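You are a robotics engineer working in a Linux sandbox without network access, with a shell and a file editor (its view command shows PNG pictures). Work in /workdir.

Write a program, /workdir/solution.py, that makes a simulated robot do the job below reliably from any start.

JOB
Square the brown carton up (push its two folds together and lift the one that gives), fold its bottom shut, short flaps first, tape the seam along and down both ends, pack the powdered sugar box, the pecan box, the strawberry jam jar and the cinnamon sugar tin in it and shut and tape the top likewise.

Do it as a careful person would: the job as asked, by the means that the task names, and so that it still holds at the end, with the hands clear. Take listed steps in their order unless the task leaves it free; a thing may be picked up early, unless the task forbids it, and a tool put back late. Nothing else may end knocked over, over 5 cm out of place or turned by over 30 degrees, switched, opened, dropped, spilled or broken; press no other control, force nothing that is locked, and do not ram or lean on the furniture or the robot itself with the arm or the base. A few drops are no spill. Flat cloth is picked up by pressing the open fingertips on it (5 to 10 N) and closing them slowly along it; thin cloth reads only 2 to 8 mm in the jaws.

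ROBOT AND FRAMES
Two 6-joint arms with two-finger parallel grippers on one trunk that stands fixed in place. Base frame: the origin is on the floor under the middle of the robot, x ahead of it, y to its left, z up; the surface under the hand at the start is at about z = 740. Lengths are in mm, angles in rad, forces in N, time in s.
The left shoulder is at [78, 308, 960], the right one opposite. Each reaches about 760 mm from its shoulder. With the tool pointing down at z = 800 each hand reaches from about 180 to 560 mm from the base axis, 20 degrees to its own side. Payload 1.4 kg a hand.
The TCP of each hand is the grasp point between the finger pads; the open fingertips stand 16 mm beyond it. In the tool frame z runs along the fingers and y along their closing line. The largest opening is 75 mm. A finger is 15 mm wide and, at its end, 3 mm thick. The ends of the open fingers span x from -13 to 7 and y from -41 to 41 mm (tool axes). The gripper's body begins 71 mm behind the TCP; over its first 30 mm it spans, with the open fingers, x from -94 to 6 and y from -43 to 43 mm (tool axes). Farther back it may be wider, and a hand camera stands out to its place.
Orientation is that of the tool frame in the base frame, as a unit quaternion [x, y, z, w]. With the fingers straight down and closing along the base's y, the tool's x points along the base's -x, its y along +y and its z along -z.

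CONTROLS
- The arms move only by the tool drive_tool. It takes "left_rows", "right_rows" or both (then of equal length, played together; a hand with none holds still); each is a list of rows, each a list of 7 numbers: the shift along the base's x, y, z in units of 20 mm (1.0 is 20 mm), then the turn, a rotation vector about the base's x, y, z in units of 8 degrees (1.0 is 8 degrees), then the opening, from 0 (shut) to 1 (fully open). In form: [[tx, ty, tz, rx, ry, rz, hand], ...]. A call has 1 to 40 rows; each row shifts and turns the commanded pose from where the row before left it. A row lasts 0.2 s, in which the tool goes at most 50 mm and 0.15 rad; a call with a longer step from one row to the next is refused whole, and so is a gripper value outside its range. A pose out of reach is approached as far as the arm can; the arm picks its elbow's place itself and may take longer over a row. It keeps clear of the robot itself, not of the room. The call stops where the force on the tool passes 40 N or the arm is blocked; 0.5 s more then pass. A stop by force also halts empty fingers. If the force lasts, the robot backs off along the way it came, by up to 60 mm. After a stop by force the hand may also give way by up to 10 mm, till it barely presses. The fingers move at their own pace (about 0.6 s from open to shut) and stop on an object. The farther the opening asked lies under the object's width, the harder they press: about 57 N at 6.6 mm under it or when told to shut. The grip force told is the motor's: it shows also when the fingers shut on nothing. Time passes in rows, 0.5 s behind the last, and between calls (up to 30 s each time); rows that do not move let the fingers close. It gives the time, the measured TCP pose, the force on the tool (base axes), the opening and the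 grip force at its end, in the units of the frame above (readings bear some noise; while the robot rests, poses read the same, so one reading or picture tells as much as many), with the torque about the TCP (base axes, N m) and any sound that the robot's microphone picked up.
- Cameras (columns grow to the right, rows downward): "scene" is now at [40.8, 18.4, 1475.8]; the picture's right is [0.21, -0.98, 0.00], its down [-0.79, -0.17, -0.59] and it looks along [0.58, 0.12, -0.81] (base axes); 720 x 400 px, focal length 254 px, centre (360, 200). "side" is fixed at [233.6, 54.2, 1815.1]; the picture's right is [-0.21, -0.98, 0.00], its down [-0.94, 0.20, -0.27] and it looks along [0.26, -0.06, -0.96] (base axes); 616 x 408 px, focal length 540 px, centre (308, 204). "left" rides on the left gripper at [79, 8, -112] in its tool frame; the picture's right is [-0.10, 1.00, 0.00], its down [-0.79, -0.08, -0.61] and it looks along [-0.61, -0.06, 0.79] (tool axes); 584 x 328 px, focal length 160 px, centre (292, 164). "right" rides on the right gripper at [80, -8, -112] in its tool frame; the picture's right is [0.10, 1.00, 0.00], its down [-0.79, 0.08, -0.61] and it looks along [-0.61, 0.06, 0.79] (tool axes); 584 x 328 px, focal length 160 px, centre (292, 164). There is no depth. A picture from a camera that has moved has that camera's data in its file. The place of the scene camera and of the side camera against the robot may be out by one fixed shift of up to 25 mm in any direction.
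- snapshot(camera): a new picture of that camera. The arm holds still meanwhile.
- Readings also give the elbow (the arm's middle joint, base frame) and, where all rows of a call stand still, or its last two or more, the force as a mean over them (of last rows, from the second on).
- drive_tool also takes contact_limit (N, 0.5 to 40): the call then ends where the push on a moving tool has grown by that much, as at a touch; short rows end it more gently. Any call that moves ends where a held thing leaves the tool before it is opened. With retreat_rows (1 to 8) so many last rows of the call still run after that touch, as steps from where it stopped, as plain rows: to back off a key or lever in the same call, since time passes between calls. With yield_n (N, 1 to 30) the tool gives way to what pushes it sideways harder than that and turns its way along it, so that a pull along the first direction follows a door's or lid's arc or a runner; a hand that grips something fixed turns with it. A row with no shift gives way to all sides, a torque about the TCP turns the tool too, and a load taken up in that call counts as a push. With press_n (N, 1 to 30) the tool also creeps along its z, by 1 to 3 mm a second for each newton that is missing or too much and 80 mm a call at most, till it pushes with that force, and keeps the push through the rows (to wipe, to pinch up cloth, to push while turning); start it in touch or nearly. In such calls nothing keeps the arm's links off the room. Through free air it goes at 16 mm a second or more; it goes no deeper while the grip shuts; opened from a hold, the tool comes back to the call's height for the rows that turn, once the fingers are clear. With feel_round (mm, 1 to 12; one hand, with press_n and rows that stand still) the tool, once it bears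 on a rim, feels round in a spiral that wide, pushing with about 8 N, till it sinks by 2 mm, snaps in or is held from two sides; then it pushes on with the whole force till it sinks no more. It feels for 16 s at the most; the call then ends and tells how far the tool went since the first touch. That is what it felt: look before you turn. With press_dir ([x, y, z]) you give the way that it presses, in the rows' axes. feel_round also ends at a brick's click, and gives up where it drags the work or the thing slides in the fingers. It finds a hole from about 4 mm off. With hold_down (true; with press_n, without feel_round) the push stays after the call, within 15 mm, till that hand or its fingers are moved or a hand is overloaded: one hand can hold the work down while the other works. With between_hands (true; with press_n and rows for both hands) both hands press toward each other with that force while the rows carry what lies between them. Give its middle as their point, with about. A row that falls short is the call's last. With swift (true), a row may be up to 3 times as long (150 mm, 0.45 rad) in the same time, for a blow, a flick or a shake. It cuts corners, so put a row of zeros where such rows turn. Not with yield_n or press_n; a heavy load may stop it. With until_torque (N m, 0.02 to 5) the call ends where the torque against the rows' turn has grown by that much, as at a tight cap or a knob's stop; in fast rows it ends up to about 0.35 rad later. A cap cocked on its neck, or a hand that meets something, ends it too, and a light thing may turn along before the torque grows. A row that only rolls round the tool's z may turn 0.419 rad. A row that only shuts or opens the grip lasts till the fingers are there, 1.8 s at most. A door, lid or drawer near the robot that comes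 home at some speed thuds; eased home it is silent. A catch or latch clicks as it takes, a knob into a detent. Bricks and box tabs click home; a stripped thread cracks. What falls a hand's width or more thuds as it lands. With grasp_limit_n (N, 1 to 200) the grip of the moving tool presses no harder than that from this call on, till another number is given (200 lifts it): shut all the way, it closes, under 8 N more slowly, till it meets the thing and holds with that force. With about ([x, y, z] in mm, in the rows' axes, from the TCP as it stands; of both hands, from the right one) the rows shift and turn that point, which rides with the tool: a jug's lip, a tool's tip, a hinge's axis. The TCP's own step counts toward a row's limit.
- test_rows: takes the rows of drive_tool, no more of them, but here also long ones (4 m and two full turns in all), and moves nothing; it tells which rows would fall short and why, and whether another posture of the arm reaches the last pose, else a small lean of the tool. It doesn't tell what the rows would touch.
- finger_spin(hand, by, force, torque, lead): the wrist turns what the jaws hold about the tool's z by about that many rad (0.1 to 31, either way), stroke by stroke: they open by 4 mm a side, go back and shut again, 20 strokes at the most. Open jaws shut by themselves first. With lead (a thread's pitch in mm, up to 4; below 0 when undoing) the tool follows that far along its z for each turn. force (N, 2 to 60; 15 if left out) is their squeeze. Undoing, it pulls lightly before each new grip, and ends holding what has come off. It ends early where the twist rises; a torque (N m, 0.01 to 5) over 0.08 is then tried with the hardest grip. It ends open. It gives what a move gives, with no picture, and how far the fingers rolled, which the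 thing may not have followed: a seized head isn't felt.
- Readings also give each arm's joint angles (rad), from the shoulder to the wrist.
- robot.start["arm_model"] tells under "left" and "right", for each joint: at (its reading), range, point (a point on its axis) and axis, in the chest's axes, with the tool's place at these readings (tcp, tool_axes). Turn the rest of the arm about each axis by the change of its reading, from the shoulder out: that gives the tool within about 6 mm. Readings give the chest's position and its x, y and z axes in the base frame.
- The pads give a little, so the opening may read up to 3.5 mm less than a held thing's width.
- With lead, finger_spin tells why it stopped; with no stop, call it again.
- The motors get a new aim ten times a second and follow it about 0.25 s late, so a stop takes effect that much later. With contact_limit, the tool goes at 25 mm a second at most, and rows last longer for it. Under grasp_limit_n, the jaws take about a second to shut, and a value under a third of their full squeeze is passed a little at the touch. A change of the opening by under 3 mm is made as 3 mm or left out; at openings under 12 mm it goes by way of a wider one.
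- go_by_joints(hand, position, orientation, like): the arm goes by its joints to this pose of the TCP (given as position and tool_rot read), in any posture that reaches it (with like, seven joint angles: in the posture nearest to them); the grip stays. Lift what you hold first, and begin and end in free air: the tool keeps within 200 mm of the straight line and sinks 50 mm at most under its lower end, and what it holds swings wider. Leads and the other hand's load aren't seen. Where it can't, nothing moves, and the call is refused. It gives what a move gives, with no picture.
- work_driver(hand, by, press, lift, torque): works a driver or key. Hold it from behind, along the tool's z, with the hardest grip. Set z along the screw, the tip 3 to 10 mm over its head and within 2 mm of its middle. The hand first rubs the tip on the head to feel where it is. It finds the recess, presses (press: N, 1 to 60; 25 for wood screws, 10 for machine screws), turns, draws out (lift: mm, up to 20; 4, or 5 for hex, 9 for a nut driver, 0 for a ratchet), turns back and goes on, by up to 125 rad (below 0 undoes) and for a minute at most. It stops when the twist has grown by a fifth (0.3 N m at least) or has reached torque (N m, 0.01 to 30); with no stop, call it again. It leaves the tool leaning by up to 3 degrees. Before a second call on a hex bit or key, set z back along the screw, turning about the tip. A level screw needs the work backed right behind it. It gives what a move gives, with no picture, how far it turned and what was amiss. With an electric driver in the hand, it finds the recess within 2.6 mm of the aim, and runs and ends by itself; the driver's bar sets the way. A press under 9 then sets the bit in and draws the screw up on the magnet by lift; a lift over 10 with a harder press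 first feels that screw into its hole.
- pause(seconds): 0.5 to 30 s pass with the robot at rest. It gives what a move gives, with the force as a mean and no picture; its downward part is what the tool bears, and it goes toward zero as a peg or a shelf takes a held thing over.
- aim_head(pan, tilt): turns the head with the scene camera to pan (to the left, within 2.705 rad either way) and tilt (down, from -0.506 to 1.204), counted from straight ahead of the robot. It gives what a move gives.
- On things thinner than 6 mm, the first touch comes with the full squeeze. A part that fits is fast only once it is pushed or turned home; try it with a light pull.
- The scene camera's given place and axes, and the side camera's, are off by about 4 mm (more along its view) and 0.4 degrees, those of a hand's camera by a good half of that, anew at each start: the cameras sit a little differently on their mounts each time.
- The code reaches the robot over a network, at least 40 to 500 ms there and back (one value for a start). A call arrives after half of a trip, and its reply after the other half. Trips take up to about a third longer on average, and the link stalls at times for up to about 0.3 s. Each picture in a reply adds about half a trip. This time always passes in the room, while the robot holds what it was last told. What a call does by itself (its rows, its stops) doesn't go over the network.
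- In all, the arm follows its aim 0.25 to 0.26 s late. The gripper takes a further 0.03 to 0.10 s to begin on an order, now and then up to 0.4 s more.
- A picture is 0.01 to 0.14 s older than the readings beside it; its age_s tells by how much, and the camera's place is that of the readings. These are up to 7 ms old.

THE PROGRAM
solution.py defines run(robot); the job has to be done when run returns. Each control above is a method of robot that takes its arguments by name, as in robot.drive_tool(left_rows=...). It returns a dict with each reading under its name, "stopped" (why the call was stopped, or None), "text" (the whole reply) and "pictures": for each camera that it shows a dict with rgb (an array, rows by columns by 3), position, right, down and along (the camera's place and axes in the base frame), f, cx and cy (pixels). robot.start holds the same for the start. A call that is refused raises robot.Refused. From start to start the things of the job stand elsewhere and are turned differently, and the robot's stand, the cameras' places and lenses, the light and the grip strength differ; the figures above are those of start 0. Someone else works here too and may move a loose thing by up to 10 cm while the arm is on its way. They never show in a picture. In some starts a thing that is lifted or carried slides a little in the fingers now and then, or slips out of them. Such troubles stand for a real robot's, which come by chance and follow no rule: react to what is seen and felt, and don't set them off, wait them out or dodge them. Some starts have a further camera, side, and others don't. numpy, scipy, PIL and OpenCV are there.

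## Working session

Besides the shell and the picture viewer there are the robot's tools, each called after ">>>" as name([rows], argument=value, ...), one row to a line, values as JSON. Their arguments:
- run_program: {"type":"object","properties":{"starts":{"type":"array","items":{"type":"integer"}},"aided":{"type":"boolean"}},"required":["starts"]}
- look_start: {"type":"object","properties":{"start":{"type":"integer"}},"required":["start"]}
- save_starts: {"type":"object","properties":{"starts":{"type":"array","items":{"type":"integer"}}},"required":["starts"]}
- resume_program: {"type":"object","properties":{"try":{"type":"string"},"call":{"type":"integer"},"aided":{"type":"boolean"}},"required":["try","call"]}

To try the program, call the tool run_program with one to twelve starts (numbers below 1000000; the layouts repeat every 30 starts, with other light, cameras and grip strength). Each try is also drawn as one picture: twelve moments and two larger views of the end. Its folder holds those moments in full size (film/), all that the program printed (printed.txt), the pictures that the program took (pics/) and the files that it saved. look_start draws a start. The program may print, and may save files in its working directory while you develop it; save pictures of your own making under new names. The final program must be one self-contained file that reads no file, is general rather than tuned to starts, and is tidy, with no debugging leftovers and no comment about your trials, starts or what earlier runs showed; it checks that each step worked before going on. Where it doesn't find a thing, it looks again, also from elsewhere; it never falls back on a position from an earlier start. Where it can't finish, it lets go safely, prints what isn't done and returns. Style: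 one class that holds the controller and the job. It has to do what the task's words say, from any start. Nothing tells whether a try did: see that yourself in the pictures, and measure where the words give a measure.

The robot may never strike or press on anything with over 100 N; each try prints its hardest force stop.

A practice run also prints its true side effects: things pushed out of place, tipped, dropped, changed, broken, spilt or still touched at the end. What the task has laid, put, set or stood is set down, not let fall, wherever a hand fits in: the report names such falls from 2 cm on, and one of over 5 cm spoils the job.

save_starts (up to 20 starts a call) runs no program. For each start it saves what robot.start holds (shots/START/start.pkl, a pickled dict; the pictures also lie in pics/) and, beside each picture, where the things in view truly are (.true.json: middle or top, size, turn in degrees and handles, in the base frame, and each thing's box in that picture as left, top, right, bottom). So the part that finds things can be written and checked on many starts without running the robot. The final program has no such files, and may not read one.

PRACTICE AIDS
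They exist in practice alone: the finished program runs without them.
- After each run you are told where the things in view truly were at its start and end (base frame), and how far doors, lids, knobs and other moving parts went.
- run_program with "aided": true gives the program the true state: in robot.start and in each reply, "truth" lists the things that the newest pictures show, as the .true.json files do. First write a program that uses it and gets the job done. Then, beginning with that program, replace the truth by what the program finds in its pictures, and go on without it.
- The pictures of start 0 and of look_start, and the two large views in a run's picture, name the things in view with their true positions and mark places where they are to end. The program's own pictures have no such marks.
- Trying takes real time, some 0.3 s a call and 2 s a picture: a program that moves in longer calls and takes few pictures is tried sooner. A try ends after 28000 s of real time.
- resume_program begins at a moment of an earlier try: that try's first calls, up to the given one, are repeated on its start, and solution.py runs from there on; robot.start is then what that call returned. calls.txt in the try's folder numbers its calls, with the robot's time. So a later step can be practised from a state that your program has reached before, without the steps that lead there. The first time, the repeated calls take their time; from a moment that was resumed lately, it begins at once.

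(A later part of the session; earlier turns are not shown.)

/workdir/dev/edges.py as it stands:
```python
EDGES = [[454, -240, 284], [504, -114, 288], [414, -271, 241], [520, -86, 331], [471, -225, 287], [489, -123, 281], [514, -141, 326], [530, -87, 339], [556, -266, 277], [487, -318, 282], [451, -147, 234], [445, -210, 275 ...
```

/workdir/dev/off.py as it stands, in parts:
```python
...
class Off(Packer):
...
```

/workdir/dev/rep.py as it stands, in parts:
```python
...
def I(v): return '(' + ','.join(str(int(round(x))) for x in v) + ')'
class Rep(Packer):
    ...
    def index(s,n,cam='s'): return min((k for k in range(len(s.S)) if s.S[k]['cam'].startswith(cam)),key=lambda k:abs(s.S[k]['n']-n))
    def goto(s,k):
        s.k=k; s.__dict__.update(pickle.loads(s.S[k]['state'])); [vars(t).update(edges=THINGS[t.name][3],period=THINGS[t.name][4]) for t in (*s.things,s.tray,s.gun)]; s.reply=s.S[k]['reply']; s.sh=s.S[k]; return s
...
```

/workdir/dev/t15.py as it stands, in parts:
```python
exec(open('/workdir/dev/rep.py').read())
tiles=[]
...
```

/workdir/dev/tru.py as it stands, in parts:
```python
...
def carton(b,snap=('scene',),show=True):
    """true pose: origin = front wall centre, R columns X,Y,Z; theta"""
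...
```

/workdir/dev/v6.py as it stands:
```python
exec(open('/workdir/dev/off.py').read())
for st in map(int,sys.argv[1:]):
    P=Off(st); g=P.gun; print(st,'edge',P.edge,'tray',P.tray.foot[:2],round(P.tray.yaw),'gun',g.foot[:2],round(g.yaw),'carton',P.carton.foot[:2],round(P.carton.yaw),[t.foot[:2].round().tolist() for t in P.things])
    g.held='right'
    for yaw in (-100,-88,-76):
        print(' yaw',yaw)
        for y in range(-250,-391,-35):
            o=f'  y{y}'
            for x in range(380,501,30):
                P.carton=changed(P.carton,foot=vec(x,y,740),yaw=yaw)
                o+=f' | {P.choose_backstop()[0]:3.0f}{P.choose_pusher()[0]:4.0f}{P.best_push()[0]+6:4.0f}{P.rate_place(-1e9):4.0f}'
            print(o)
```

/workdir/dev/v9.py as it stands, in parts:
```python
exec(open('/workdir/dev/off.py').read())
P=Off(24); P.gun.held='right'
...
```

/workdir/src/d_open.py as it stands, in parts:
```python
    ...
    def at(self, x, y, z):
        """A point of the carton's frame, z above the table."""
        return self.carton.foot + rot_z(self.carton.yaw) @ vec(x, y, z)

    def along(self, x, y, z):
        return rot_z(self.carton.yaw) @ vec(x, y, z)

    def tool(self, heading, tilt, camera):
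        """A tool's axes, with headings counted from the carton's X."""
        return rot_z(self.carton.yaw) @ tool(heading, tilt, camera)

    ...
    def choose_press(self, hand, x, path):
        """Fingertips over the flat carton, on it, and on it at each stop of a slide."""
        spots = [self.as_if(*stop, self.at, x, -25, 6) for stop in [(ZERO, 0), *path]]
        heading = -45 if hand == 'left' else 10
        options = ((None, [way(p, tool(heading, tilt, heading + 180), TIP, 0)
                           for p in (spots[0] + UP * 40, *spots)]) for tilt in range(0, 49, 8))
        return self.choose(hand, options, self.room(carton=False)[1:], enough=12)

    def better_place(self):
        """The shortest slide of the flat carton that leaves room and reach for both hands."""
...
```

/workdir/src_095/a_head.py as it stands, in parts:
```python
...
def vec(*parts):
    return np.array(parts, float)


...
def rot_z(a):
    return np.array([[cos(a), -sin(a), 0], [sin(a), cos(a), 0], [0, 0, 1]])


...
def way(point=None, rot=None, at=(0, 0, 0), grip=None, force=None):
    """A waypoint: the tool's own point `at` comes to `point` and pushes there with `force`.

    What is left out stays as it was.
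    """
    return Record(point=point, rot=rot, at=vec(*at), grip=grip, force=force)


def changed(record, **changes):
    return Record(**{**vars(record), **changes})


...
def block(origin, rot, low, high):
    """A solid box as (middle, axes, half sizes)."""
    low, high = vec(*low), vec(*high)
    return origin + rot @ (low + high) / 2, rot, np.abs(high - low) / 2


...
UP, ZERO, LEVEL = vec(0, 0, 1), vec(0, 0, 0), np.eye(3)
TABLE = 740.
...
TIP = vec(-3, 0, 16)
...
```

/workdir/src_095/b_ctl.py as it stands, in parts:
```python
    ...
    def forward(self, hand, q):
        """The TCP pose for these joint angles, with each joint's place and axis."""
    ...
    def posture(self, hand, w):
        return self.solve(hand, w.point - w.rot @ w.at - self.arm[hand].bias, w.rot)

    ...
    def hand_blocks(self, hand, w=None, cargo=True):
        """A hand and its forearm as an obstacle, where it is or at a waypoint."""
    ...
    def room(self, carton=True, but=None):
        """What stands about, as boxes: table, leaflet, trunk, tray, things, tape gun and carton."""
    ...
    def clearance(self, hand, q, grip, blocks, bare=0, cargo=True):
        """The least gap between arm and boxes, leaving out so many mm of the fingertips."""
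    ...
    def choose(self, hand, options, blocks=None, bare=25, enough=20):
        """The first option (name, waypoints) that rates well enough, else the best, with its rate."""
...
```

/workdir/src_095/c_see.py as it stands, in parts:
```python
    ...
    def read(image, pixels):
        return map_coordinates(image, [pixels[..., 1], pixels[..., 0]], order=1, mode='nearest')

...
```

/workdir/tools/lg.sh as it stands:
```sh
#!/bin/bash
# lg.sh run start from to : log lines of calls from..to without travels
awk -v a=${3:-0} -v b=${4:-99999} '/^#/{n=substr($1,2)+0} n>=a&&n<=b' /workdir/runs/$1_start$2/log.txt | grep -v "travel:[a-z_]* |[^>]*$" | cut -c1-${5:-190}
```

```bash
cd /workdir; cat > dev/w1.py <<'E'
exec(open('/workdir/dev/rep.py').read())
run,n=sys.argv[1],int(sys.argv[2])
P=Rep(run); P.goto(P.index(n))
print('edge',P.edge,'tray',P.tray.foot,P.tray.yaw,'gun',P.gun.foot,P.gun.yaw,'carton',P.carton.foot,P.carton.yaw,[t.foot[:2].round().tolist() for t in P.things])
path=P.better_place(); print(path)
if path:
  L,R=P.choose_press('left',-55,path),P.choose_press('right',150,path)
  print(L[0],R[0])
  for a,b in zip(L[2],R[2]):
    ql,qr=P.posture('left',a)[0],P.posture('right',b)[0]
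    print(I(a.point),I(ql),I(b.point),I(qr),round(P.clearance('left',ql,0,P.hand_blocks('right',b))),round(P.clearance('right',qr,0,P.hand_blocks('left',a))))
    print('   ',[I(p) for p in P.forward('left',ql)[2][2:5]],[I(p) for p in P.forward('right',qr)[2][1:5]])
E
python3 dev/w1.py 095_54 36; grep -v choose_ runs/095_start69/log.txt | awk '/^== square/{f=1} f' | head -90 | cut -c1-200
```

```text
edge 288.0 tray [433.   5. 740.] -30.08355993594364 gun [ 455. -715.  740.] 9.962059236815328 carton [ 463. -254.  740.] -91.75574437435841 [[365.0, -11.0], [449.0, -60.0], [413.0, 72.0], [498.0, 25.0]]
[(array([-38., -50.,   0.]), 0.0), (array([ -75., -100.,    0.]), 0)]
9.147629878314376 47.80550769562778
(440,-198,786) (-54,57,75,1,7,-6) (434,-403,786) (-13,43,88,50,0,-23) 102 98
    ['(201,105,1105)', '(331,-77,988)', '(363,-121,938)'] ['(79,-304,960)', '(254,-345,1154)', '(474,-396,1042)', '(474,-396,968)']
(440,-198,746) (-54,62,75,-4,7,-6) (434,-403,746) (-13,47,90,43,0,-23) 102 98
    ['(208,95,1085)', '(331,-77,948)', '(363,-121,898)'] ['(79,-304,960)', '(268,-348,1140)', '(474,-396,1002)', '(474,-396,928)']
(402,-248,746) (-61,67,64,2,12,-11) (396,-453,746) (-21,43,97,40,0,-31) 102 98
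    ['(189,71,1064)', '(299,-124,949)', '(326,-171,898)'] ['(79,-307,960)', '(247,-372,1152)', '(436,-446,1002)', '(436,-446,928)']
(365,-298,746) (-66,75,46,13,16,-15) (359,-503,746) (-30,41,101,38,0,-40) 102 98
    ['(171,48,1026)', '(267,-173,950)', '(288,-221,898)'] ['(77,-310,960)', '(228,-397,1159)', '(399,-496,1002)', '(399,-496,928)']
== square the carton up 0 (call 38)
  #45 look s68 r57 r(62,-21,48)d(2,6,4) err(-2,3,0,0) 
#47 slide_flat:14 r(50,-58,15) e(-1,1,9) F(0,0,-10) w0 | c 431,-356,6 yaw -118 th 2 
#48 let_go:slide_flat r(61,-24,65) e(1,0,0) F(0,0,0) w0 | c 431,-356,6 yaw -118 th 2 
  #50 look s66 err(-1,3,0,0) 
  #58 look s68 l68 r65 l(-58,-18,49)d(-4,6,2) r(148,-20,48)d(-2,2,2) err(-2,2,0,0) 
#60 slide_flat:14 l(-15,-45,14) e(-1,4,8) F(1,1,-6) w0 r(173,-3,14) e(-12,-6,8) F(3,1,-9) w0 | c 428,-374,6 yaw -106 th 2 
#61 let_go:slide_flat l(-59,-20,64) e(-3,0,0) F(1,1,-1) w0 r(134,-27,64) e(-3,1,0) F(1,0,0) w0 | c 428,-374,6 yaw -106 th 2 
  #64 look s68 err(-2,2,0,0) 
  #72 look s74 l69 r66 l(-56,-21,46)d(0,5,0) r(148,-24,47)d(0,1,0) err(-1,2,0,0) 
#74 slide_flat:14 l(8,-54,14) e(1,5,7) F(1,0,-6) w0 r(206,-57,15) e(-6,2,9) F(2,0,-12) w0 | c 393,-424,6 yaw -115 th 2 
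#75 let_go:slide_flat l(-57,-19,63) e(-3,1,0) F(1,1,-1) w0 r(142,-23,65) e(-2,0,0) F(1,0,-1) w0 | c 393,-424,6 yaw -115 th 2 
  #78 look s65 err(-2,1,0,0) 
  #87 look s62 l62 r69 l(-113,0,57)d(7,-2,-3) r(257,-2,60)d(-3,-2,-2) err(-1,1,0,0) 
  #94 look s61 l65 r74 l(-120,2,24)d(0,1,1) r(261,1,29)d(-2,-1,-1) err(-1,1,0,0) 
#95 skim:2 l(-122,0,-4) e(-2,0,-1) F(0,0,-2) w0 r(264,1,9) e(2,1,4) F(0,0,-3) w11 | c 393,-424,6 yaw -115 th 2 
#96 skim:7 l(-106,3,-5) e(-6,3,-1) F(1,0,-4) w0 r(243,-1,8) e(7,-1,-1) F(-2,1,-6) w11 | c 395,-421,6 yaw -115 th 2 
#97 carry:2 l(-102,2,-3) e(-2,2,1) F(7,0,-5) w0 r(237,-3,9) e(-3,-3,1) F(-10,0,-1) w10 | c 396,-421,6 yaw -115 th 2 
#98 carry:2 l(-114,11,0) e(-14,11,5) F(16,2,-7) w0 r(230,-8,32) e(-5,-5,4) F(-16,1,-1) w11 | c 400,-412,17 yaw -118 th 6 up[4,0,100]   >>stopped in row 10 (left hand): the arm was blocked (hand on som
!! TROUBLE stopped in row 10 (left hand): the arm was blocked (hand on something outside); the commanded pose is now the measured one
#99 let_go:withdraw r(271,-32,129) e(-4,0,1) F(1,0,1) w11 | c 396,-415,6 yaw -118 th 2 
#100 let_go:withdraw l(-147,-55,77) e(12,-3,3) F(-4,-3,3) w0 | c 395,-416,6 yaw -118 th 2 
== find the carton again 0 (call 102)
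  #103 look s68 err(-2,1,0,0) 
  #103 find s tape  False 
  #104 find r tape  True (11,1,1)
== square the carton up 1 (call 104)
  #113 look s65 l64 r67 l(-116,4,60)d(6,0,1) r(262,-2,63)d(1,-1,-1) err(0,1,0,0) 
  #121 look s66 l64 r70 l(-120,-3,16)d(-1,-1,-4) r(262,0,28)d(0,0,0) err(-1,1,0,0) 
#123 skim:2 l(-122,0,-7) e(-2,0,-4) F(0,0,-2) w0 r(259,-1,9) e(-3,-1,4) F(1,0,-2) w11 | c 395,-416,6 yaw -118 th 2 
#124 skim:5 l(-122,0,-6) e(-2,1,5) F(1,1,-3) w0 | c 395,-416,6 yaw -118 th 2 
#125 skim:7 l(-106,7,-2) e(-6,7,4) F(1,1,-5) w0 r(243,0,9) e(7,0,0) F(-2,0,-6) w11 | c 402,-411,6 yaw -119 th 2 
#126 carry:2 l(-101,5,-2) e(-1,5,5) F(7,0,-5) w0 r(238,-1,10) e(-2,-1,2) F(-10,0,-1) w10 | c 402,-411,6 yaw -119 th 2 
#127 carry:2 l(-65,-13,15) e(35,-13,21) F(9,2,-4) w0 r(181,-18,54) e(-55,-17,24) F(-7,1,1) w11 | c 437,-336,6 yaw -122 th 2   >>stopped in row 11 (left hand): the force on the tool passed its limit at
!! TROUBLE stopped in row 11 (left hand): the force on the tool passed its limit at 40 N 
#128 let_go:withdraw r(264,-1,123) e(18,18,-17) F(0,0,3) w11 | c 437,-336,6 yaw -122 th 2 
#129 let_go:withdraw l(-134,-55,89) e(-4,9,5) F(0,-2,0) w0 | c 437,-336,6 yaw -122 th 2 
== find the carton again 1 (call 131)
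  #132 look s67 err(-2,0,0,0) 
== lay the tape gun ready 1 (call 132)
  #137 look_at tape  r13/96 d(-9,19,-3) (-25,38,30)
!! TROUBLE the tape gun is not where it was
#138 let_go:withdraw r(527,122,144) e(28,27,-25) F(-3,-5,5) w75 | c 437,-336,6 yaw -122 th 2 
== find the carton again 2 (call 139)
  #140 look s67 err(-2,0,0,0) 
== lay the tape gun ready 2 (call 140)
  #145 look_at tape  r21/74 d(-3,23,-5) (-22,46,23)
!! TROUBLE the tape gun is not where it was
#146 let_go:withdraw r(523,127,154) e(37,37,-13) F(-3,-3,3) w75 | c 437,-336,6 yaw -122 th 2 
== find the carton again 3 (call 147)
  #148 look s66 err(-2,0,0,0) 
== lay the tape gun ready 3 (call 148)
  #153 look_at tape  r19/73 d(3,21,10) (-16,47,24)
!! TROUBLE the tape gun is not where it was
#154 let_go:withdraw r(508,134,161) e(33,41,-16) F(-2,-4,2) w75 | c 437,-336,6 yaw -122 th 2 
```

```bash
cd /workdir; cat dev/off.py | head -30; sed -i 's/for yaw in (-100,-88,-76)/for yaw in (-100,-88,-76,-64,-52)/; s/range(-250,-391,-35)/range(-220,-361,-35)/; s/range(380,501,30)/range(350,501,30)/' dev/v6.py; python3 dev/v6.py 24 9
```

```text
"""offline: a Packer on an ideal robot in one of the saved layouts"""
import sys,glob,json,pickle,time
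sys.path.insert(0,'/workdir/dev')
import lays
exec(''.join(open(f).read() for f in sorted(glob.glob('/workdir/src/*.py'))))
exec(open('/workdir/dev/edges.py').read())
np.set_printoptions(precision=0,suppress=True,linewidth=200)
NAMES={'powdered sugar box':'sugar','pecan box':'pecan','strawberry jam jar':'jar','cinnamon sugar tin':'tin'}
class Fake:
    Refused=KeyError
    def __init__(s,st): s.start=pickle.load(open(f'/workdir/shots/{st}/start.pkl','rb'))
class Off(Packer):
    def __init__(s,st,verbose=False):
        super().__init__(Fake(st)); L=lays.layout(st); s.verbose=verbose; s.stage=''; s.worst={}
        s.carton=Record(foot=L['O'],yaw=L['Y'],shear=2,hinge=0,flaps=STRAIGHT,under=STRAIGHT,taped=False); s.edge=EDGES[st][2]
        for t in s.things: t.foot=vec(*L['items'][t.name]['centre'][:2],744); t.yaw=L['items'][t.name]['yaw']
        s.tray.foot,s.tray.yaw=L['tray'][:2]
        G=json.load(open('/workdir/dev/guns.json')) if glob.glob('/workdir/dev/guns.json') else {}
        g=L['gun'] or (str(st) in G and (vec(*G[str(st)][:2],740),G[str(st)][2])) or (vec(s.edge+215,L['O'][1]-340,740),8); s.gun.foot,s.gun.yaw=g[:2]; s.choose_spot()
        for h in HANDS: sd=s.arm[h].side; s.arm[h].q=s.posture(h,way(vec(330,440*sd,970),tool(20*sd,20,180+20*sd)))[0]
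    def where(s,h): return s.aim(h).point
    def settle(s,*a): pass
    def log(s,*a): pass
    def look(s,*a,**k): pass
    def look_at(s,*a,**k): pass
    def take_over(s,h):
        if not hasattr(s.arm[h],'q'): super().take_over(h)
    def play(s,plan,rest,squeeze):
        f=sys._getframe(1)
        while f.f_code.co_name in ('play','go','step'): f=f.f_back
24 edge 277 tray [420.  11.] -30 gun [ 508. -569.] 6 carton [ 451. -249.] -92 [[354.0, -7.0], [437.0, -56.0], [404.0, 77.0], [487.0, 29.0]]
 yaw -100
  y-220 |  -9  25  12 -25 | -11  43  14 -13 | -13  41  15 -14 |  -6  38  16 -14 |  -8  31  18 -14 |  -5  21  18 -14
  y-255 |  -7  25  14 -25 |  -7  36  15  -7 |  -7  33  15  -7 |  -6  30  18  -6 |  -7  21  16  -7 |   1  30  18  -3
  y-290 |   3  26  14 -25 |  -2  23  15  -2 |  -7  17  15  -7 |  -7  35  18  -7 |  -2  27  17  -2 |   3  18  18   3
  y-325 |   7  18  14 -25 |   3  35  15   3 |  -0  30  15  -0 |   1  23  18   1 |   3  13  18   3 |   1  28  18   1
  y-360 |  14  13  12 -25 |  10  39  14   5 |  11  35  15  11 |   8  30  18   8 |   9  23  18   9 |   4  14  18   4
 yaw -88
  y-220 |  -8  30  -0 -25 |  -7  22  12 -14 |  -8  37  14 -14 | -13  29  15 -14 |  -8  19  16 -14 |  -8  30  18 -14
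  y-255 |  -8  42   4 -25 | -11  36  12 -11 |  -7  28  14  -7 |  -4  18  15  -4 |  -4  30  16  -4 |  -2  20  18  -2
  y-290 |   2  20   4 -25 |   1  14  12   1 |  -2  35  14  -2 |  -6  28  15  -6 |  -7  18  16  -7 |  -4  26  18  -4
  y-325 |   7  36   4 -25 |   5  30  12   5 |  -2  23  14  -2 |   3  13  15   3 |   6  24  16   6 |   9  12  18   9
  y-360 |  18  18   4 -25 |  15  13   9   5 |  10  26  10  10 |   6  18  11   6 |   5  10  12   5 |   6 -13  14 -13
 yaw -76
  y-220 |  -2  25  -5 -25 |  -7  13  -5 -14 |  -8  31   3 -14 | -11  21   5 -14 | -13  27  10 -14 |  -8  15  10 -10
  y-255 |   0  38  -5 -25 |  -2  31   4  -8 | -10  21   6 -10 |  -7  28   7  -7 |  -7  17  10  -7 |  -4   2  10  -4
  y-290 |  11  26  -5 -25 |   6  17   4   4 |   3  26   6   3 |   3  16   7   3 |  -2  -2  10  -2 |  -7 -23  10 -23
  y-325 |  16  30  -5 -25 |  16  23   4   4 |  11  12   6   6 |   4 -11   7 -11 |   3 -26  10 -26 |   5 -41  10 -41
  y-360 |  26  16  -5 -25 |  26   2   4   2 |  20 -18   3 -18 |  16 -32   1 -32 |  11 -46  -5 -46 |   7 -61 -20 -61
 yaw -64
  y-220 |   8  28  -5 -25 |   4  15  -5 -14 |  -3  22  -4 -14 | -10   8  -2 -14 | -11 -20  -1 -20 | -10 -39   4 -39
  y-255 |  11  32  -5 -25 |  10  23  -5  -5 |   0   9   0 -13 |  -3 -17   1 -17 |   3 -35   2 -35 |  -5 -53   4 -53
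  y-290 |  15  22  -5 -25 |  18   8  -5  -5 |  15 -18   0 -18 |  15 -35   1 -35 |   2 -52   2 -52 |  -3 -69  -2 -69
  y-325 |  27  -4  -7 -25 |  21 -31  -6 -31 |  16 -45   0 -45 |  25 -52  -1 -52 |  16 -69 -11 -69 |  12 -86 -20 -86
  y-360 |  26 -54 -11 -54 |  19 -58 -19 -58 |  23 -54 -23 -54 |  26 -69 -26 -69 |  16 -86 -32 -86 |  21-103 -36-103
 yaw -52
  y-220 |  10  21  -5 -25 |  12   1  -5  -8 |  13 -37  -5 -37 |  -7 -45  -3 -45 | -11 -64   1 -64 |  -5 -84   4 -84
  y-255 |  12   2  -5 -25 |  14 -31  -5 -31 |  17 -46  -5 -46 |  17 -58  -2 -58 |   6 -77   2 -77 |   3 -97  -8 -97
  y-290 |  11 -28  -8 -28 |  16 -58  -8 -58 |  25 -55  -2 -55 |  27 -71  -1 -71 |  26 -90 -16 -90 |  17-110 -22-110
  y-325 |  10 -69 -11 -69 |  17 -65 -14 -65 |  26 -66 -22 -66 |  18 -85 -23 -85 |  27-104 -30-104 |  27-123 -36-123
  y-360 |   8 -74 -33 -74 |  15 -70 -34 -70 |  24 -82 -36 -82 |  27-100 -42-100 |  27-118 -49-118 |  19-137 -54-137
9 edge 282 tray [460.  15.] -67 gun [ 521. -665.] 15 carton [ 487. -318.] -119 [[396.0, 40.0], [434.0, -48.0], [486.0, 78.0], [524.0, -10.0]]
 yaw -100
  y-220 |  -8  25  14 -25 |  -8  43  15  -8 |  -8  41  15  -8 |  -5  38  18  -8 |  -6  31  18  -8 |  -5  21  18 -12
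  y-255 |   1  25  14 -25 |  -0  36  15  -0 |  -4  33  15  -4 |  -4  30  18  -4 |  -8  20  16  -8 | -11  30  18 -11
  y-290 |  -1  26  14 -25 |  -7  22  15  -7 |  -7  17  15  -7 |  -4  34  18  -4 |  -4  27  17  -4 |  -5  18  18  -5
  y-325 |  16  18  14 -25 |  15  35  15   5 |  13  30  15  13 |  11  22  18  11 |   9  12  17   9 |   7  28  18   7
  y-360 |  15  13  12 -25 |  16  39  14   5 |  16  35  15  15 |  14  29  18  14 |   8  23  18   8 |   4  13  18   4
 yaw -88
  y-220 |   4  30   4 -25 |  -2  22  12  -8 | -10  37  14 -10 |  -8  29  15  -8 |  -4  18  16  -8 |  -7  30  18  -7
  y-255 |  10  42   4 -25 |   4  35  12   4 |  -2  28  14  -2 |  -4  18  15  -4 |  -4  30  16  -4 |  -8  20  18  -8
  y-290 |  16  20   4 -25 |   4  14  12   4 |  -2  34  14  -2 |  -7  27  15  -7 |  -2  18  16  -2 |  -2  26  18  -2
  y-325 |  20  36   4 -25 |  12  30  12   5 |  16  23  14  14 |  10  13  15  10 |  10  23  16  10 |   9  17  18   9
  y-360 |  20  18   4 -25 |  16  13   9   5 |  14  26  10  10 |  19  18  11  11 |  16   9  11   9 |  11 -13  13 -13
 yaw -76
  y-220 |  16  24  -5 -25 |  13  13   0 -14 |   4  31   8 -10 |  -6  21   9  -8 |  -8  27  10  -8 |  -4  15  10  -4
  y-255 |  20  38  -5 -25 |  20  30   4   4 |   8  21   8   8 |   2  28   9   2 |  -4  16  10  -4 |  -4   1  10  -4
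  y-290 |  26  26  -5 -25 |  20  17   4   4 |  13  26   8   8 |   4  15   9   4 |  -2  -4  10  -4 |  -4 -23  10 -23
  y-325 |  26  30  -5 -25 |  19  22   4   4 |  20  12   8   8 |   9 -12   9 -12 |  16 -26  10 -26 |  10 -42  10 -42
  y-360 |  26  16  -5 -25 |  26   1   4   1 |  20 -19   2 -19 |  16 -32   1 -32 |  15 -46  -8 -46 |  11 -61 -19 -61
 yaw -64
  y-220 |  24  28  -5 -25 |  26  14  -5 -14 |  19  22  -4 -14 |   8   7  -2 -10 |  -4 -20   2 -20 |  -1 -39   4 -39
  y-255 |  27  32  -5 -25 |  26  23  -5  -8 |  16   9   4   1 |  17 -18   4 -18 |   1 -36   2 -36 |  -4 -54   4 -54
  y-290 |  27  22  -5 -25 |  24   8  -5  -5 |  26 -18   4 -18 |  21 -35   4 -35 |  11 -52   2 -52 |  -0 -70  -2 -70
  y-325 |  27  -4  -7 -25 |  21 -33  -6 -33 |  25 -45   4 -45 |  16 -53   1 -53 |  17 -70 -11 -70 |  17 -86 -20 -86
  y-360 |  26 -58 -11 -58 |  19 -58 -19 -58 |  23 -55 -23 -55 |  26 -70 -26 -70 |  24 -87 -33 -87 |  15-104 -36-104
 yaw -52
  y-220 |  10  21  -5 -25 |  14   0  -5  -8 |  17 -37  -5 -37 |  16 -45  -3 -45 |  10 -65  -1 -65 |  -2 -85   4 -85
  y-255 |  12   2  -5 -25 |  15 -32  -5 -32 |  27 -46  -5 -46 |  27 -58  -3 -58 |  21 -78   5 -78 |   9 -97  -8 -97
  y-290 |  11 -29  -8 -29 |  16 -58  -8 -58 |  27 -55  -4 -55 |  16 -71  -1 -71 |  27 -90 -15 -90 |  17-110 -21-110
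  y-325 |  10 -69 -15 -69 |  17 -65 -14 -65 |  26 -67 -22 -67 |  27 -85 -23 -85 |  27-104 -31-104 |  27-123 -36-123
  y-360 |   8 -74 -33 -74 |  15 -70 -34 -70 |  24 -82 -36 -82 |  27-100 -42-100 |  20-119 -50-119 |  14-137 -54-137
```

```bash
cd /workdir; cat > dev/w2.py <<'E'
exec(open('/workdir/dev/off.py').read())
def cb(self,tilts,opts):
        blocks = self.room(carton=False)[1:] + [
            block(self.carton.foot, rot_z(self.carton.yaw), (-88, -127, 0), (100, 127, 150)),
            block(ZERO, LEVEL, (0, -900, 600), (1200, 900, TABLE - 10))]
        options = (((tilt,heading,side), [way(self.at(x, 0, 0), self.tool(heading, tilt, heading + side), TIP, 0,
                               self.along(push, 0, -5)) for x, push in ((-120, 0), (-104, 18))])
                   for tilt, (heading, side) in product(tilts,opts))
        return self.choose('left', options, blocks, enough=24)
O=((20, -90), (35, -90), (5, -90), (50, -90), (-10, 90), (-25, 90))
for st in map(int,sys.argv[1:]):
    P=Off(st); g=P.gun; g.held='right'; print(st)
    for yaw in (-100,-88,-76):
        print(' yaw',yaw)
        for y in range(-220,-331,-35):
            o=f'  y{y}'
            for x in range(380,471,30):
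                P.carton=changed(P.carton,foot=vec(x,y,740),yaw=yaw)
                o+=' |'+''.join(f'{cb(P,(t,),O+((20,90),(35,90)))[0]:4.0f}' for t in (44,32,26,20,14))
            print(o)
E
python3 dev/w2.py 24 9
```

```text
24
 yaw -100
  y-220 | -13 -11 -10 -16 -26 | -13 -13 -11 -16 -20 |  -8  -4  -6 -16 -20 |  -9  -5  -6 -16 -24
  y-255 |  -7   3  -5 -16 -18 |  -7   3  -6 -16 -20 |  -9   3  -6 -16 -24 |  -8   3  -6 -23 -30
  y-290 |  -2   3  -6 -16 -22 | -12   3  -6 -16 -27 | -13   3  -6 -24 -32 |  -2  -0 -21 -28 -36
  y-325 |   3   3  -6 -13 -28 |  -2   3  -9 -25 -33 |  -1  -8 -19 -28 -43 |   3 -13 -23 -39 -57
 yaw -88
  y-220 | -11  -1  -6 -16 -26 | -13 -13 -11 -16 -26 | -13 -13 -11 -16 -25 | -12  -5  -5 -13 -22
  y-255 | -12  -1  -5 -16 -26 |  -5   3  -5 -16 -23 |  -4   3  -5 -12 -21 |  -4   3  -6 -13 -19
  y-290 |  -1   3  -5 -16 -18 |  -2   3  -5 -14 -17 |  -5   3  -6 -14 -22 | -13   3  -6 -18 -29
  y-325 |   5   3  -5 -16 -18 |  -2   4  -6 -15 -28 |   1   3  -6 -22 -35 |   3   3 -18 -29 -48
 yaw -76
  y-220 |  -2  -1  -5 -16 -26 |  -8  -1  -5 -16 -26 | -13 -12 -11 -16 -26 | -13  -8  -6 -16 -26
  y-255 |  -2  -1  -5 -16 -26 |  -2  -1  -5 -16 -26 |  -8  -0  -5 -16 -26 |  -2   3  -5 -16 -22
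  y-290 |  -1   5  -5 -16 -26 |  -1   4  -5 -16 -23 |  -1   3  -5 -16 -18 |  -2   3  -5 -13 -19
  y-325 |  16   6  -5 -16 -18 |   7   4  -5 -13 -17 |   3   3  -5 -14 -25 |   2   3  -6 -21 -37
9
 yaw -100
  y-220 |  -5  -4  -5 -16 -26 | -12  -4  -5 -16 -20 |  -5   1  -6 -16 -20 |  -9  -5  -6 -16 -24
  y-255 |  -2   3  -5 -16 -19 |  -4   3  -6 -16 -21 | -13  -5  -6 -16 -24 | -13  -5  -6 -23 -30
  y-290 |  -2   3  -6 -16 -22 | -10   3  -6 -15 -27 |  -8   3  -6 -24 -32 |  -4  -1 -21 -29 -37
  y-325 |   3   4  -6 -14 -27 |   3   3 -10 -24 -32 |   7  -8 -19 -28 -43 |   9 -12 -23 -40 -57
 yaw -88
  y-220 |  -2  -2  -5 -16 -26 |  -5  -8  -5 -16 -26 | -12  -4  -5 -16 -25 |  -4  -1  -5 -13 -21
  y-255 |  -2   3  -5 -16 -26 |  -2   3  -5 -16 -23 |  -4   3  -5 -12 -20 | -11   3  -6 -13 -19
  y-290 |   1   3  -5 -16 -18 |  -2   3  -5 -14 -18 |  -3   3  -6 -15 -22 |  -8   3  -6 -18 -30
  y-325 |   7   6  -5 -16 -18 |   3   6  -6 -15 -28 |   3   4  -6 -23 -35 |   6   3 -19 -30 -49
 yaw -76
  y-220 |  13   3  -5 -16 -26 |  -2  -1  -5 -16 -26 |  -2  -6  -5 -16 -26 | -11  -4  -5 -16 -26
  y-255 |  20   5  -5 -16 -26 |   7   4  -5 -16 -26 |  -2   3  -5 -16 -26 |  -2   3  -5 -16 -22
  y-290 |  20   5  -5 -16 -26 |  13   3  -5 -16 -22 |  -2   3  -5 -15 -17 |  -2   3  -5 -13 -19
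  y-325 |  20   6  -5 -16 -19 |  20   6  -5 -13 -16 |   4   6  -5 -14 -25 |   3   4  -6 -21 -38
```

```bash
cd /workdir; tools/lg.sh 095 54 80 175 170 | grep -v choose_ | grep -v "take_gun\|set_gun" | head -70
```

```text
  #83 look s64 err(-1,12,0,0) 
== square the carton up 1 (call 83)
  #88 look s66 r56 r(57,-22,47)d(-1,2,1) err(-1,12,0,0) 
#90 slide_flat:14 r(29,-71,14) e(-3,3,8) F(0,0,-13) w0 | c 414,-344,6 yaw -123 th 2 
#91 let_go:slide_flat r(56,-20,65) e(-1,2,1) F(0,0,-2) w0 | c 414,-344,6 yaw -123 th 2 
  #93 look s68 err(-1,12,0,0) 
  #102 look s68 l66 r63 l(-58,-23,40)d(-2,5,0) r(147,-23,47)d(-2,0,1) err(-1,11,0,0) 
#104 slide_flat:14 l(58,-81,20) e(7,7,14) F(0,0,-6) w0 r(201,15,12) e(-19,-12,6) F(4,2,-11) w0 | c 402,-374,7 yaw -103 th 2 up[-3,0,100] 
#105 let_go:slide_flat l(-50,-24,65) e(-4,-1,-5) F(-1,-1,2) w0 r(124,-23,61) e(-3,2,-1) F(1,0,-2) w0 | c 402,-374,6 yaw -102 th 2 
  #108 look s70 err(2,10,0,0) 
  #114 look s76 r66 r(59,-24,47)d(0,0,2) err(2,10,0,0) 
#115 slide_flat:14 r(112,-34,16) e(-3,5,9) F(1,0,-14) w0 | c 385,-418,6 yaw -96 th 2 
#116 let_go:slide_flat r(56,-19,67) e(-1,1,1) F(1,0,-4) w0 | c 385,-418,6 yaw -96 th 2 
  #118 look s63 err(3,9,0,0) 
  #127 look s60 l64 r63 l(-124,-4,50)d(-2,0,-1) r(250,1,64)d(-10,1,1) err(3,8,0,0) 
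  #134 look s63 l61 r66 l(-117,2,62)d(1,1,1) r(260,2,64)d(0,2,2) err(4,8,0,0) 
  #141 look s61 l67 r64 l(-120,1,21)d(0,-1,-1) r(260,0,29)d(-2,0,0) err(4,9,0,0) 
#142 skim:2 l(-122,2,-2) e(-2,2,1) F(0,0,-2) w0 r(261,-1,14) e(-1,-1,10) F(1,1,-4) w11 | c 385,-418,6 yaw -96 th 2 
#143 skim:7 l(-106,2,-2) e(-6,3,0) F(2,0,-5) w0 r(243,0,14) e(7,0,-1) F(-1,1,-5) w11 | c 386,-421,6 yaw -96 th 2 
#144 carry:2 l(-103,2,1) e(-3,2,3) F(9,0,-7) w0 r(237,0,15) e(-3,0,7) F(-9,0,-1) w11 | c 386,-421,6 yaw -96 th 2 
#145 carry:2 l(-99,0,4) e(1,0,6) F(18,0,-6) w0 r(232,2,35) e(-3,2,1) F(-15,-1,0) w10 | c 386,-419,16 yaw -96 th 10 
#146 carry:2 l(-105,1,-1) e(-4,1,1) F(8,0,-6) w0 r(190,2,117) e(-7,3,8) F(-7,-1,-2) w11 | c 388,-397,56 yaw -96 th 49 
#147 carry:2 l(-106,2,-4) e(-6,2,-1) F(4,0,-6) w0 r(71,1,148) e(-21,1,-1) F(1,-2,-8) w11 | c 394,-339,74 yaw -96 th 102 
#148 bend_over:4 l(-132,-2,67) e(-2,-2,-3) F(-1,0,0) w0 | c 393,-338,72 yaw -96 th 102 
#150 bend_over:7 r(-3,-4,110) e(13,-4,5) F(-5,2,-19) w10 | c 392,-305,53 yaw -98 th 135 
#151 bend_over:9 r(51,-3,147) e(-12,-3,-1) F(2,-1,1) w11 | c 390,-325,70 yaw -98 th 108 
#152 let_go:bend_over r(61,-1,197) e(-5,2,0) F(2,-1,3) w11 | c 388,-349,74 yaw -97 th 85 
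  #154 look s64 err(5,11,0,1) 
== stand the carton up 0 (call 154)
  #160 look s65 r75 r(8,-162,184)d(3,3,-1) err(4,10,0,0) 
#162 push_tube:10 r(2,-99,186) e(-2,1,0) F(1,0,0) w75 | c 445,-354,73 yaw -99 th 81 
  #164 look s66 err(5,9,0,1) 
  #170 look s64 l70 l(-66,-149,172)d(4,-1,1) err(4,8,0,1) 
#172 stand_up:7 l(0,-112,143) e(-4,1,-3) F(2,1,-1) w60 | c 445,-354,73 yaw -99 th 81 
#173 pinch_flap:1 l(8,-110,165) e(4,3,19) F(1,1,-2) w3 | c 445,-351,87 yaw -99 th 81 up[-16,-3,99] bB=-3
#174 stand_up:9 l(-140,9,249) e(-8,-1,-16) F(4,3,-2) w3 | c 417,-239,137 yaw -65 th 75 up[-3,-100,3] 
#175 stand_up:10 l(-138,10,236) e(-6,0,-9) F(4,3,-3) w3 | c 418,-243,127 yaw -64 th 75 
  #176 look s63 err(9,8,0,-1) 
```

```bash
cd /workdir; grep -v choose_b runs/095_start34/log.txt | awk '/^== square/{f=1} f' | grep -v "choose_p" | head -75 | cut -c1-190
```

```text
== square the carton up 0 (call 37)
  #46 look s65 l74 r65 l(-55,-23,46)d(0,4,-1) r(151,-21,46)d(1,2,1) err(0,4,-1,0) 
#48 slide_flat:14 l(3,-80,14) e(3,0,8) F(0,0,-4) w0 r(208,-127,12) e(9,1,6) F(-1,0,-9) w0 | c 424,-376,6 yaw -86 th 2 
#49 let_go:slide_flat l(-53,-22,66) e(0,3,2) F(2,1,-2) w0 r(160,-29,63) e(2,-6,1) F(0,1,-1) w0 | c 424,-376,6 yaw -87 th 2 
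  #52 look s67 err(-2,1,0,0) 
  #61 look s74 l66 r68 l(-59,-31,43)d(-3,-4,-4) r(150,-19,48)d(0,2,1) err(0,1,-1,0) 
#63 slide_flat:14 l(-56,-49,13) e(0,1,7) F(1,0,-5) w0 r(149,-47,11) e(0,3,5) F(1,0,-9) w0 | c 402,-377,6 yaw -87 th 2 
#64 let_go:slide_flat l(-57,-22,64) e(-2,2,1) F(-1,-1,2) w0 r(150,-24,62) e(-1,-2,1) F(0,0,-1) w0 | c 402,-377,6 yaw -87 th 2 
  #67 look s62 err(-2,1,0,0) 
  #75 look s60 l63 r62 l(-122,0,54)d(-1,0,0) r(258,2,64)d(-4,1,0) err(-1,0,0,0) 
  #83 look s62 l56 r63 l(-122,-1,22)d(-1,1,1) r(258,1,31)d(-4,0,0) err(-2,0,0,0) 
#85 skim:2 l(-120,-1,-1) e(0,-1,2) F(0,0,-2) w0 r(264,-1,6) e(2,-1,1) F(0,1,-3) w11 | c 402,-377,6 yaw -87 th 2 
#86 skim:7 l(-105,2,-1) e(-5,2,0) F(1,0,-5) w0 r(242,-1,6) e(6,-1,-1) F(-1,1,-6) w11 | c 402,-375,6 yaw -87 th 2 
#87 carry:2 l(-102,2,3) e(-2,2,4) F(8,0,-7) w0 r(237,-3,6) e(-3,-3,-2) F(-10,1,-1) w11 | c 402,-375,6 yaw -87 th 2 
#88 carry:2 l(-100,1,5) e(0,2,6) F(14,0,-6) w0 r(233,-3,27) e(-2,0,2) F(-15,0,-2) w10 | c 401,-374,16 yaw -87 th 10 
#89 carry:2 l(-104,2,0) e(-4,2,1) F(7,0,-6) w0 r(189,-3,109) e(-7,0,9) F(-8,1,-5) w11 | c 400,-350,56 yaw -87 th 49 
#90 carry:2 l(-106,3,-1) e(-5,3,0) F(4,0,-6) w0 r(76,-2,142) e(-17,1,0) F(-1,-1,-11) w11 | c 397,-292,74 yaw -87 th 101 
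#91 bend_over:4 l(-131,-2,71) e(-1,-2,1) F(0,0,0) w0 | c 396,-292,73 yaw -87 th 100 
#93 bend_over:7 r(0,-7,104) e(13,-4,7) F(-6,3,-21) w11 | c 388,-260,53 yaw -88 th 135 
#94 bend_over:9 r(56,-11,139) e(-9,-8,0) F(0,1,-2) w11 | c 388,-284,70 yaw -88 th 110 
#95 let_go:bend_over r(66,-12,189) e(-5,-2,1) F(1,0,1) w11 | c 388,-308,73 yaw -89 th 85 
  #97 look s65 err(1,-1,0,1) 
== stand the carton up 0 (call 97)
  #103 look s67 r75 r(5,-166,185)d(0,0,0) err(0,-1,0,0) 
#104 push_tube:10 r(3,-164,140) e(-1,-94,-47) F(-1,9,89) w75 | c 388,-308,73 yaw -89 th 85   >>right hand out of reach, approached as far as the arm can: row 8 (row 8: the arm would meet the
!! TROUBLE a pose is out of reach
#105 let_go:withdraw r(3,-167,243) e(0,-3,-7) F(0,1,8) w75 | c 388,-308,73 yaw -89 th 85 
== find the carton again 0 (call 106)
  #107 look s66 err(1,-1,0,2) 
== lay the tape gun ready 1 (call 107)
  #112 look_at tape  r13/87 d(8,6,-6) (-34,31,34)
!! TROUBLE the tape gun is not where it was
#113 let_go:withdraw r(436,-37,156) e(16,5,-7) F(-2,-2,4) w75 | c 388,-308,73 yaw -89 th 85 
== find the carton again 1 (call 114)
  #115 look s66 err(1,-1,0,2) 
== lay the tape gun ready 2 (call 115)
   aim_at_gun -154 namespace(point=array([-68., -17.,  29.]), rot=array([[-1.,  0.,  1.],
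       [ 0.,  1., -0.],
       [-1.,  0., -1.]]), at=array([0., 0., 0.]), grip=None, force=None)
  #120 look_at tape  r19/97 d(13,-11,-6) (-5,54,-51)
!! TROUBLE the tape gun is not where it was
#121 let_go:withdraw r(369,48,71) e(109,70,-54) F(-4,-4,15) w75 | c 388,-308,74 yaw -89 th 85 
== find the carton again 2 (call 122)
  #123 look s66 err(1,-1,0,1) 
  #123 find s tape  False 
  #124 find r tape  True 
== lay the tape gun ready 3 (call 124)
   aim_at_gun -149 namespace(point=array([-68., -17.,  29.]), rot=array([[-1.,  0.,  1.],
       [ 0.,  1.,  0.],
       [-1.,  0., -1.]]), at=array([0., 0., 0.]), grip=None, force=None)
#125 travel:take_gun l(-744,-49,250) e(0,-7,0) F(0,1,0) w0 r(373,54,70) e(54,112,-4) F(-1,-5,10) w75 | c 388,-308,74 yaw -89 th 85   >>stopped in row 27 (right hand): the force on the tool p
!! TROUBLE stopped in row 27 (right hand): the force on the tool passed its limit at 40 N 
#126 let_go:withdraw r(377,107,168) e(44,51,4) F(-4,-4,-1) w75 | c 388,-308,74 yaw -89 th 85 
== find the carton again 3 (call 127)
  #128 look s65 err(1,-1,0,1) 
== lay the tape gun ready 4 (call 128)
   aim_at_gun -178 namespace(point=array([-68., -17.,  29.]), rot=array([[-1.,  0.,  1.],
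       [ 0.,  1., -0.],
       [-1.,  0., -1.]]), at=array([0., 0., 0.]), grip=None, force=None)
  #133 look_at tape  r14/84 d(-1,-2,-11) (20,65,-57)
!! TROUBLE the tape gun is not where it was
#134 let_go:withdraw r(376,39,61) e(111,69,-40) F(-2,-2,3) w75 | c 388,-308,74 yaw -89 th 85 
```

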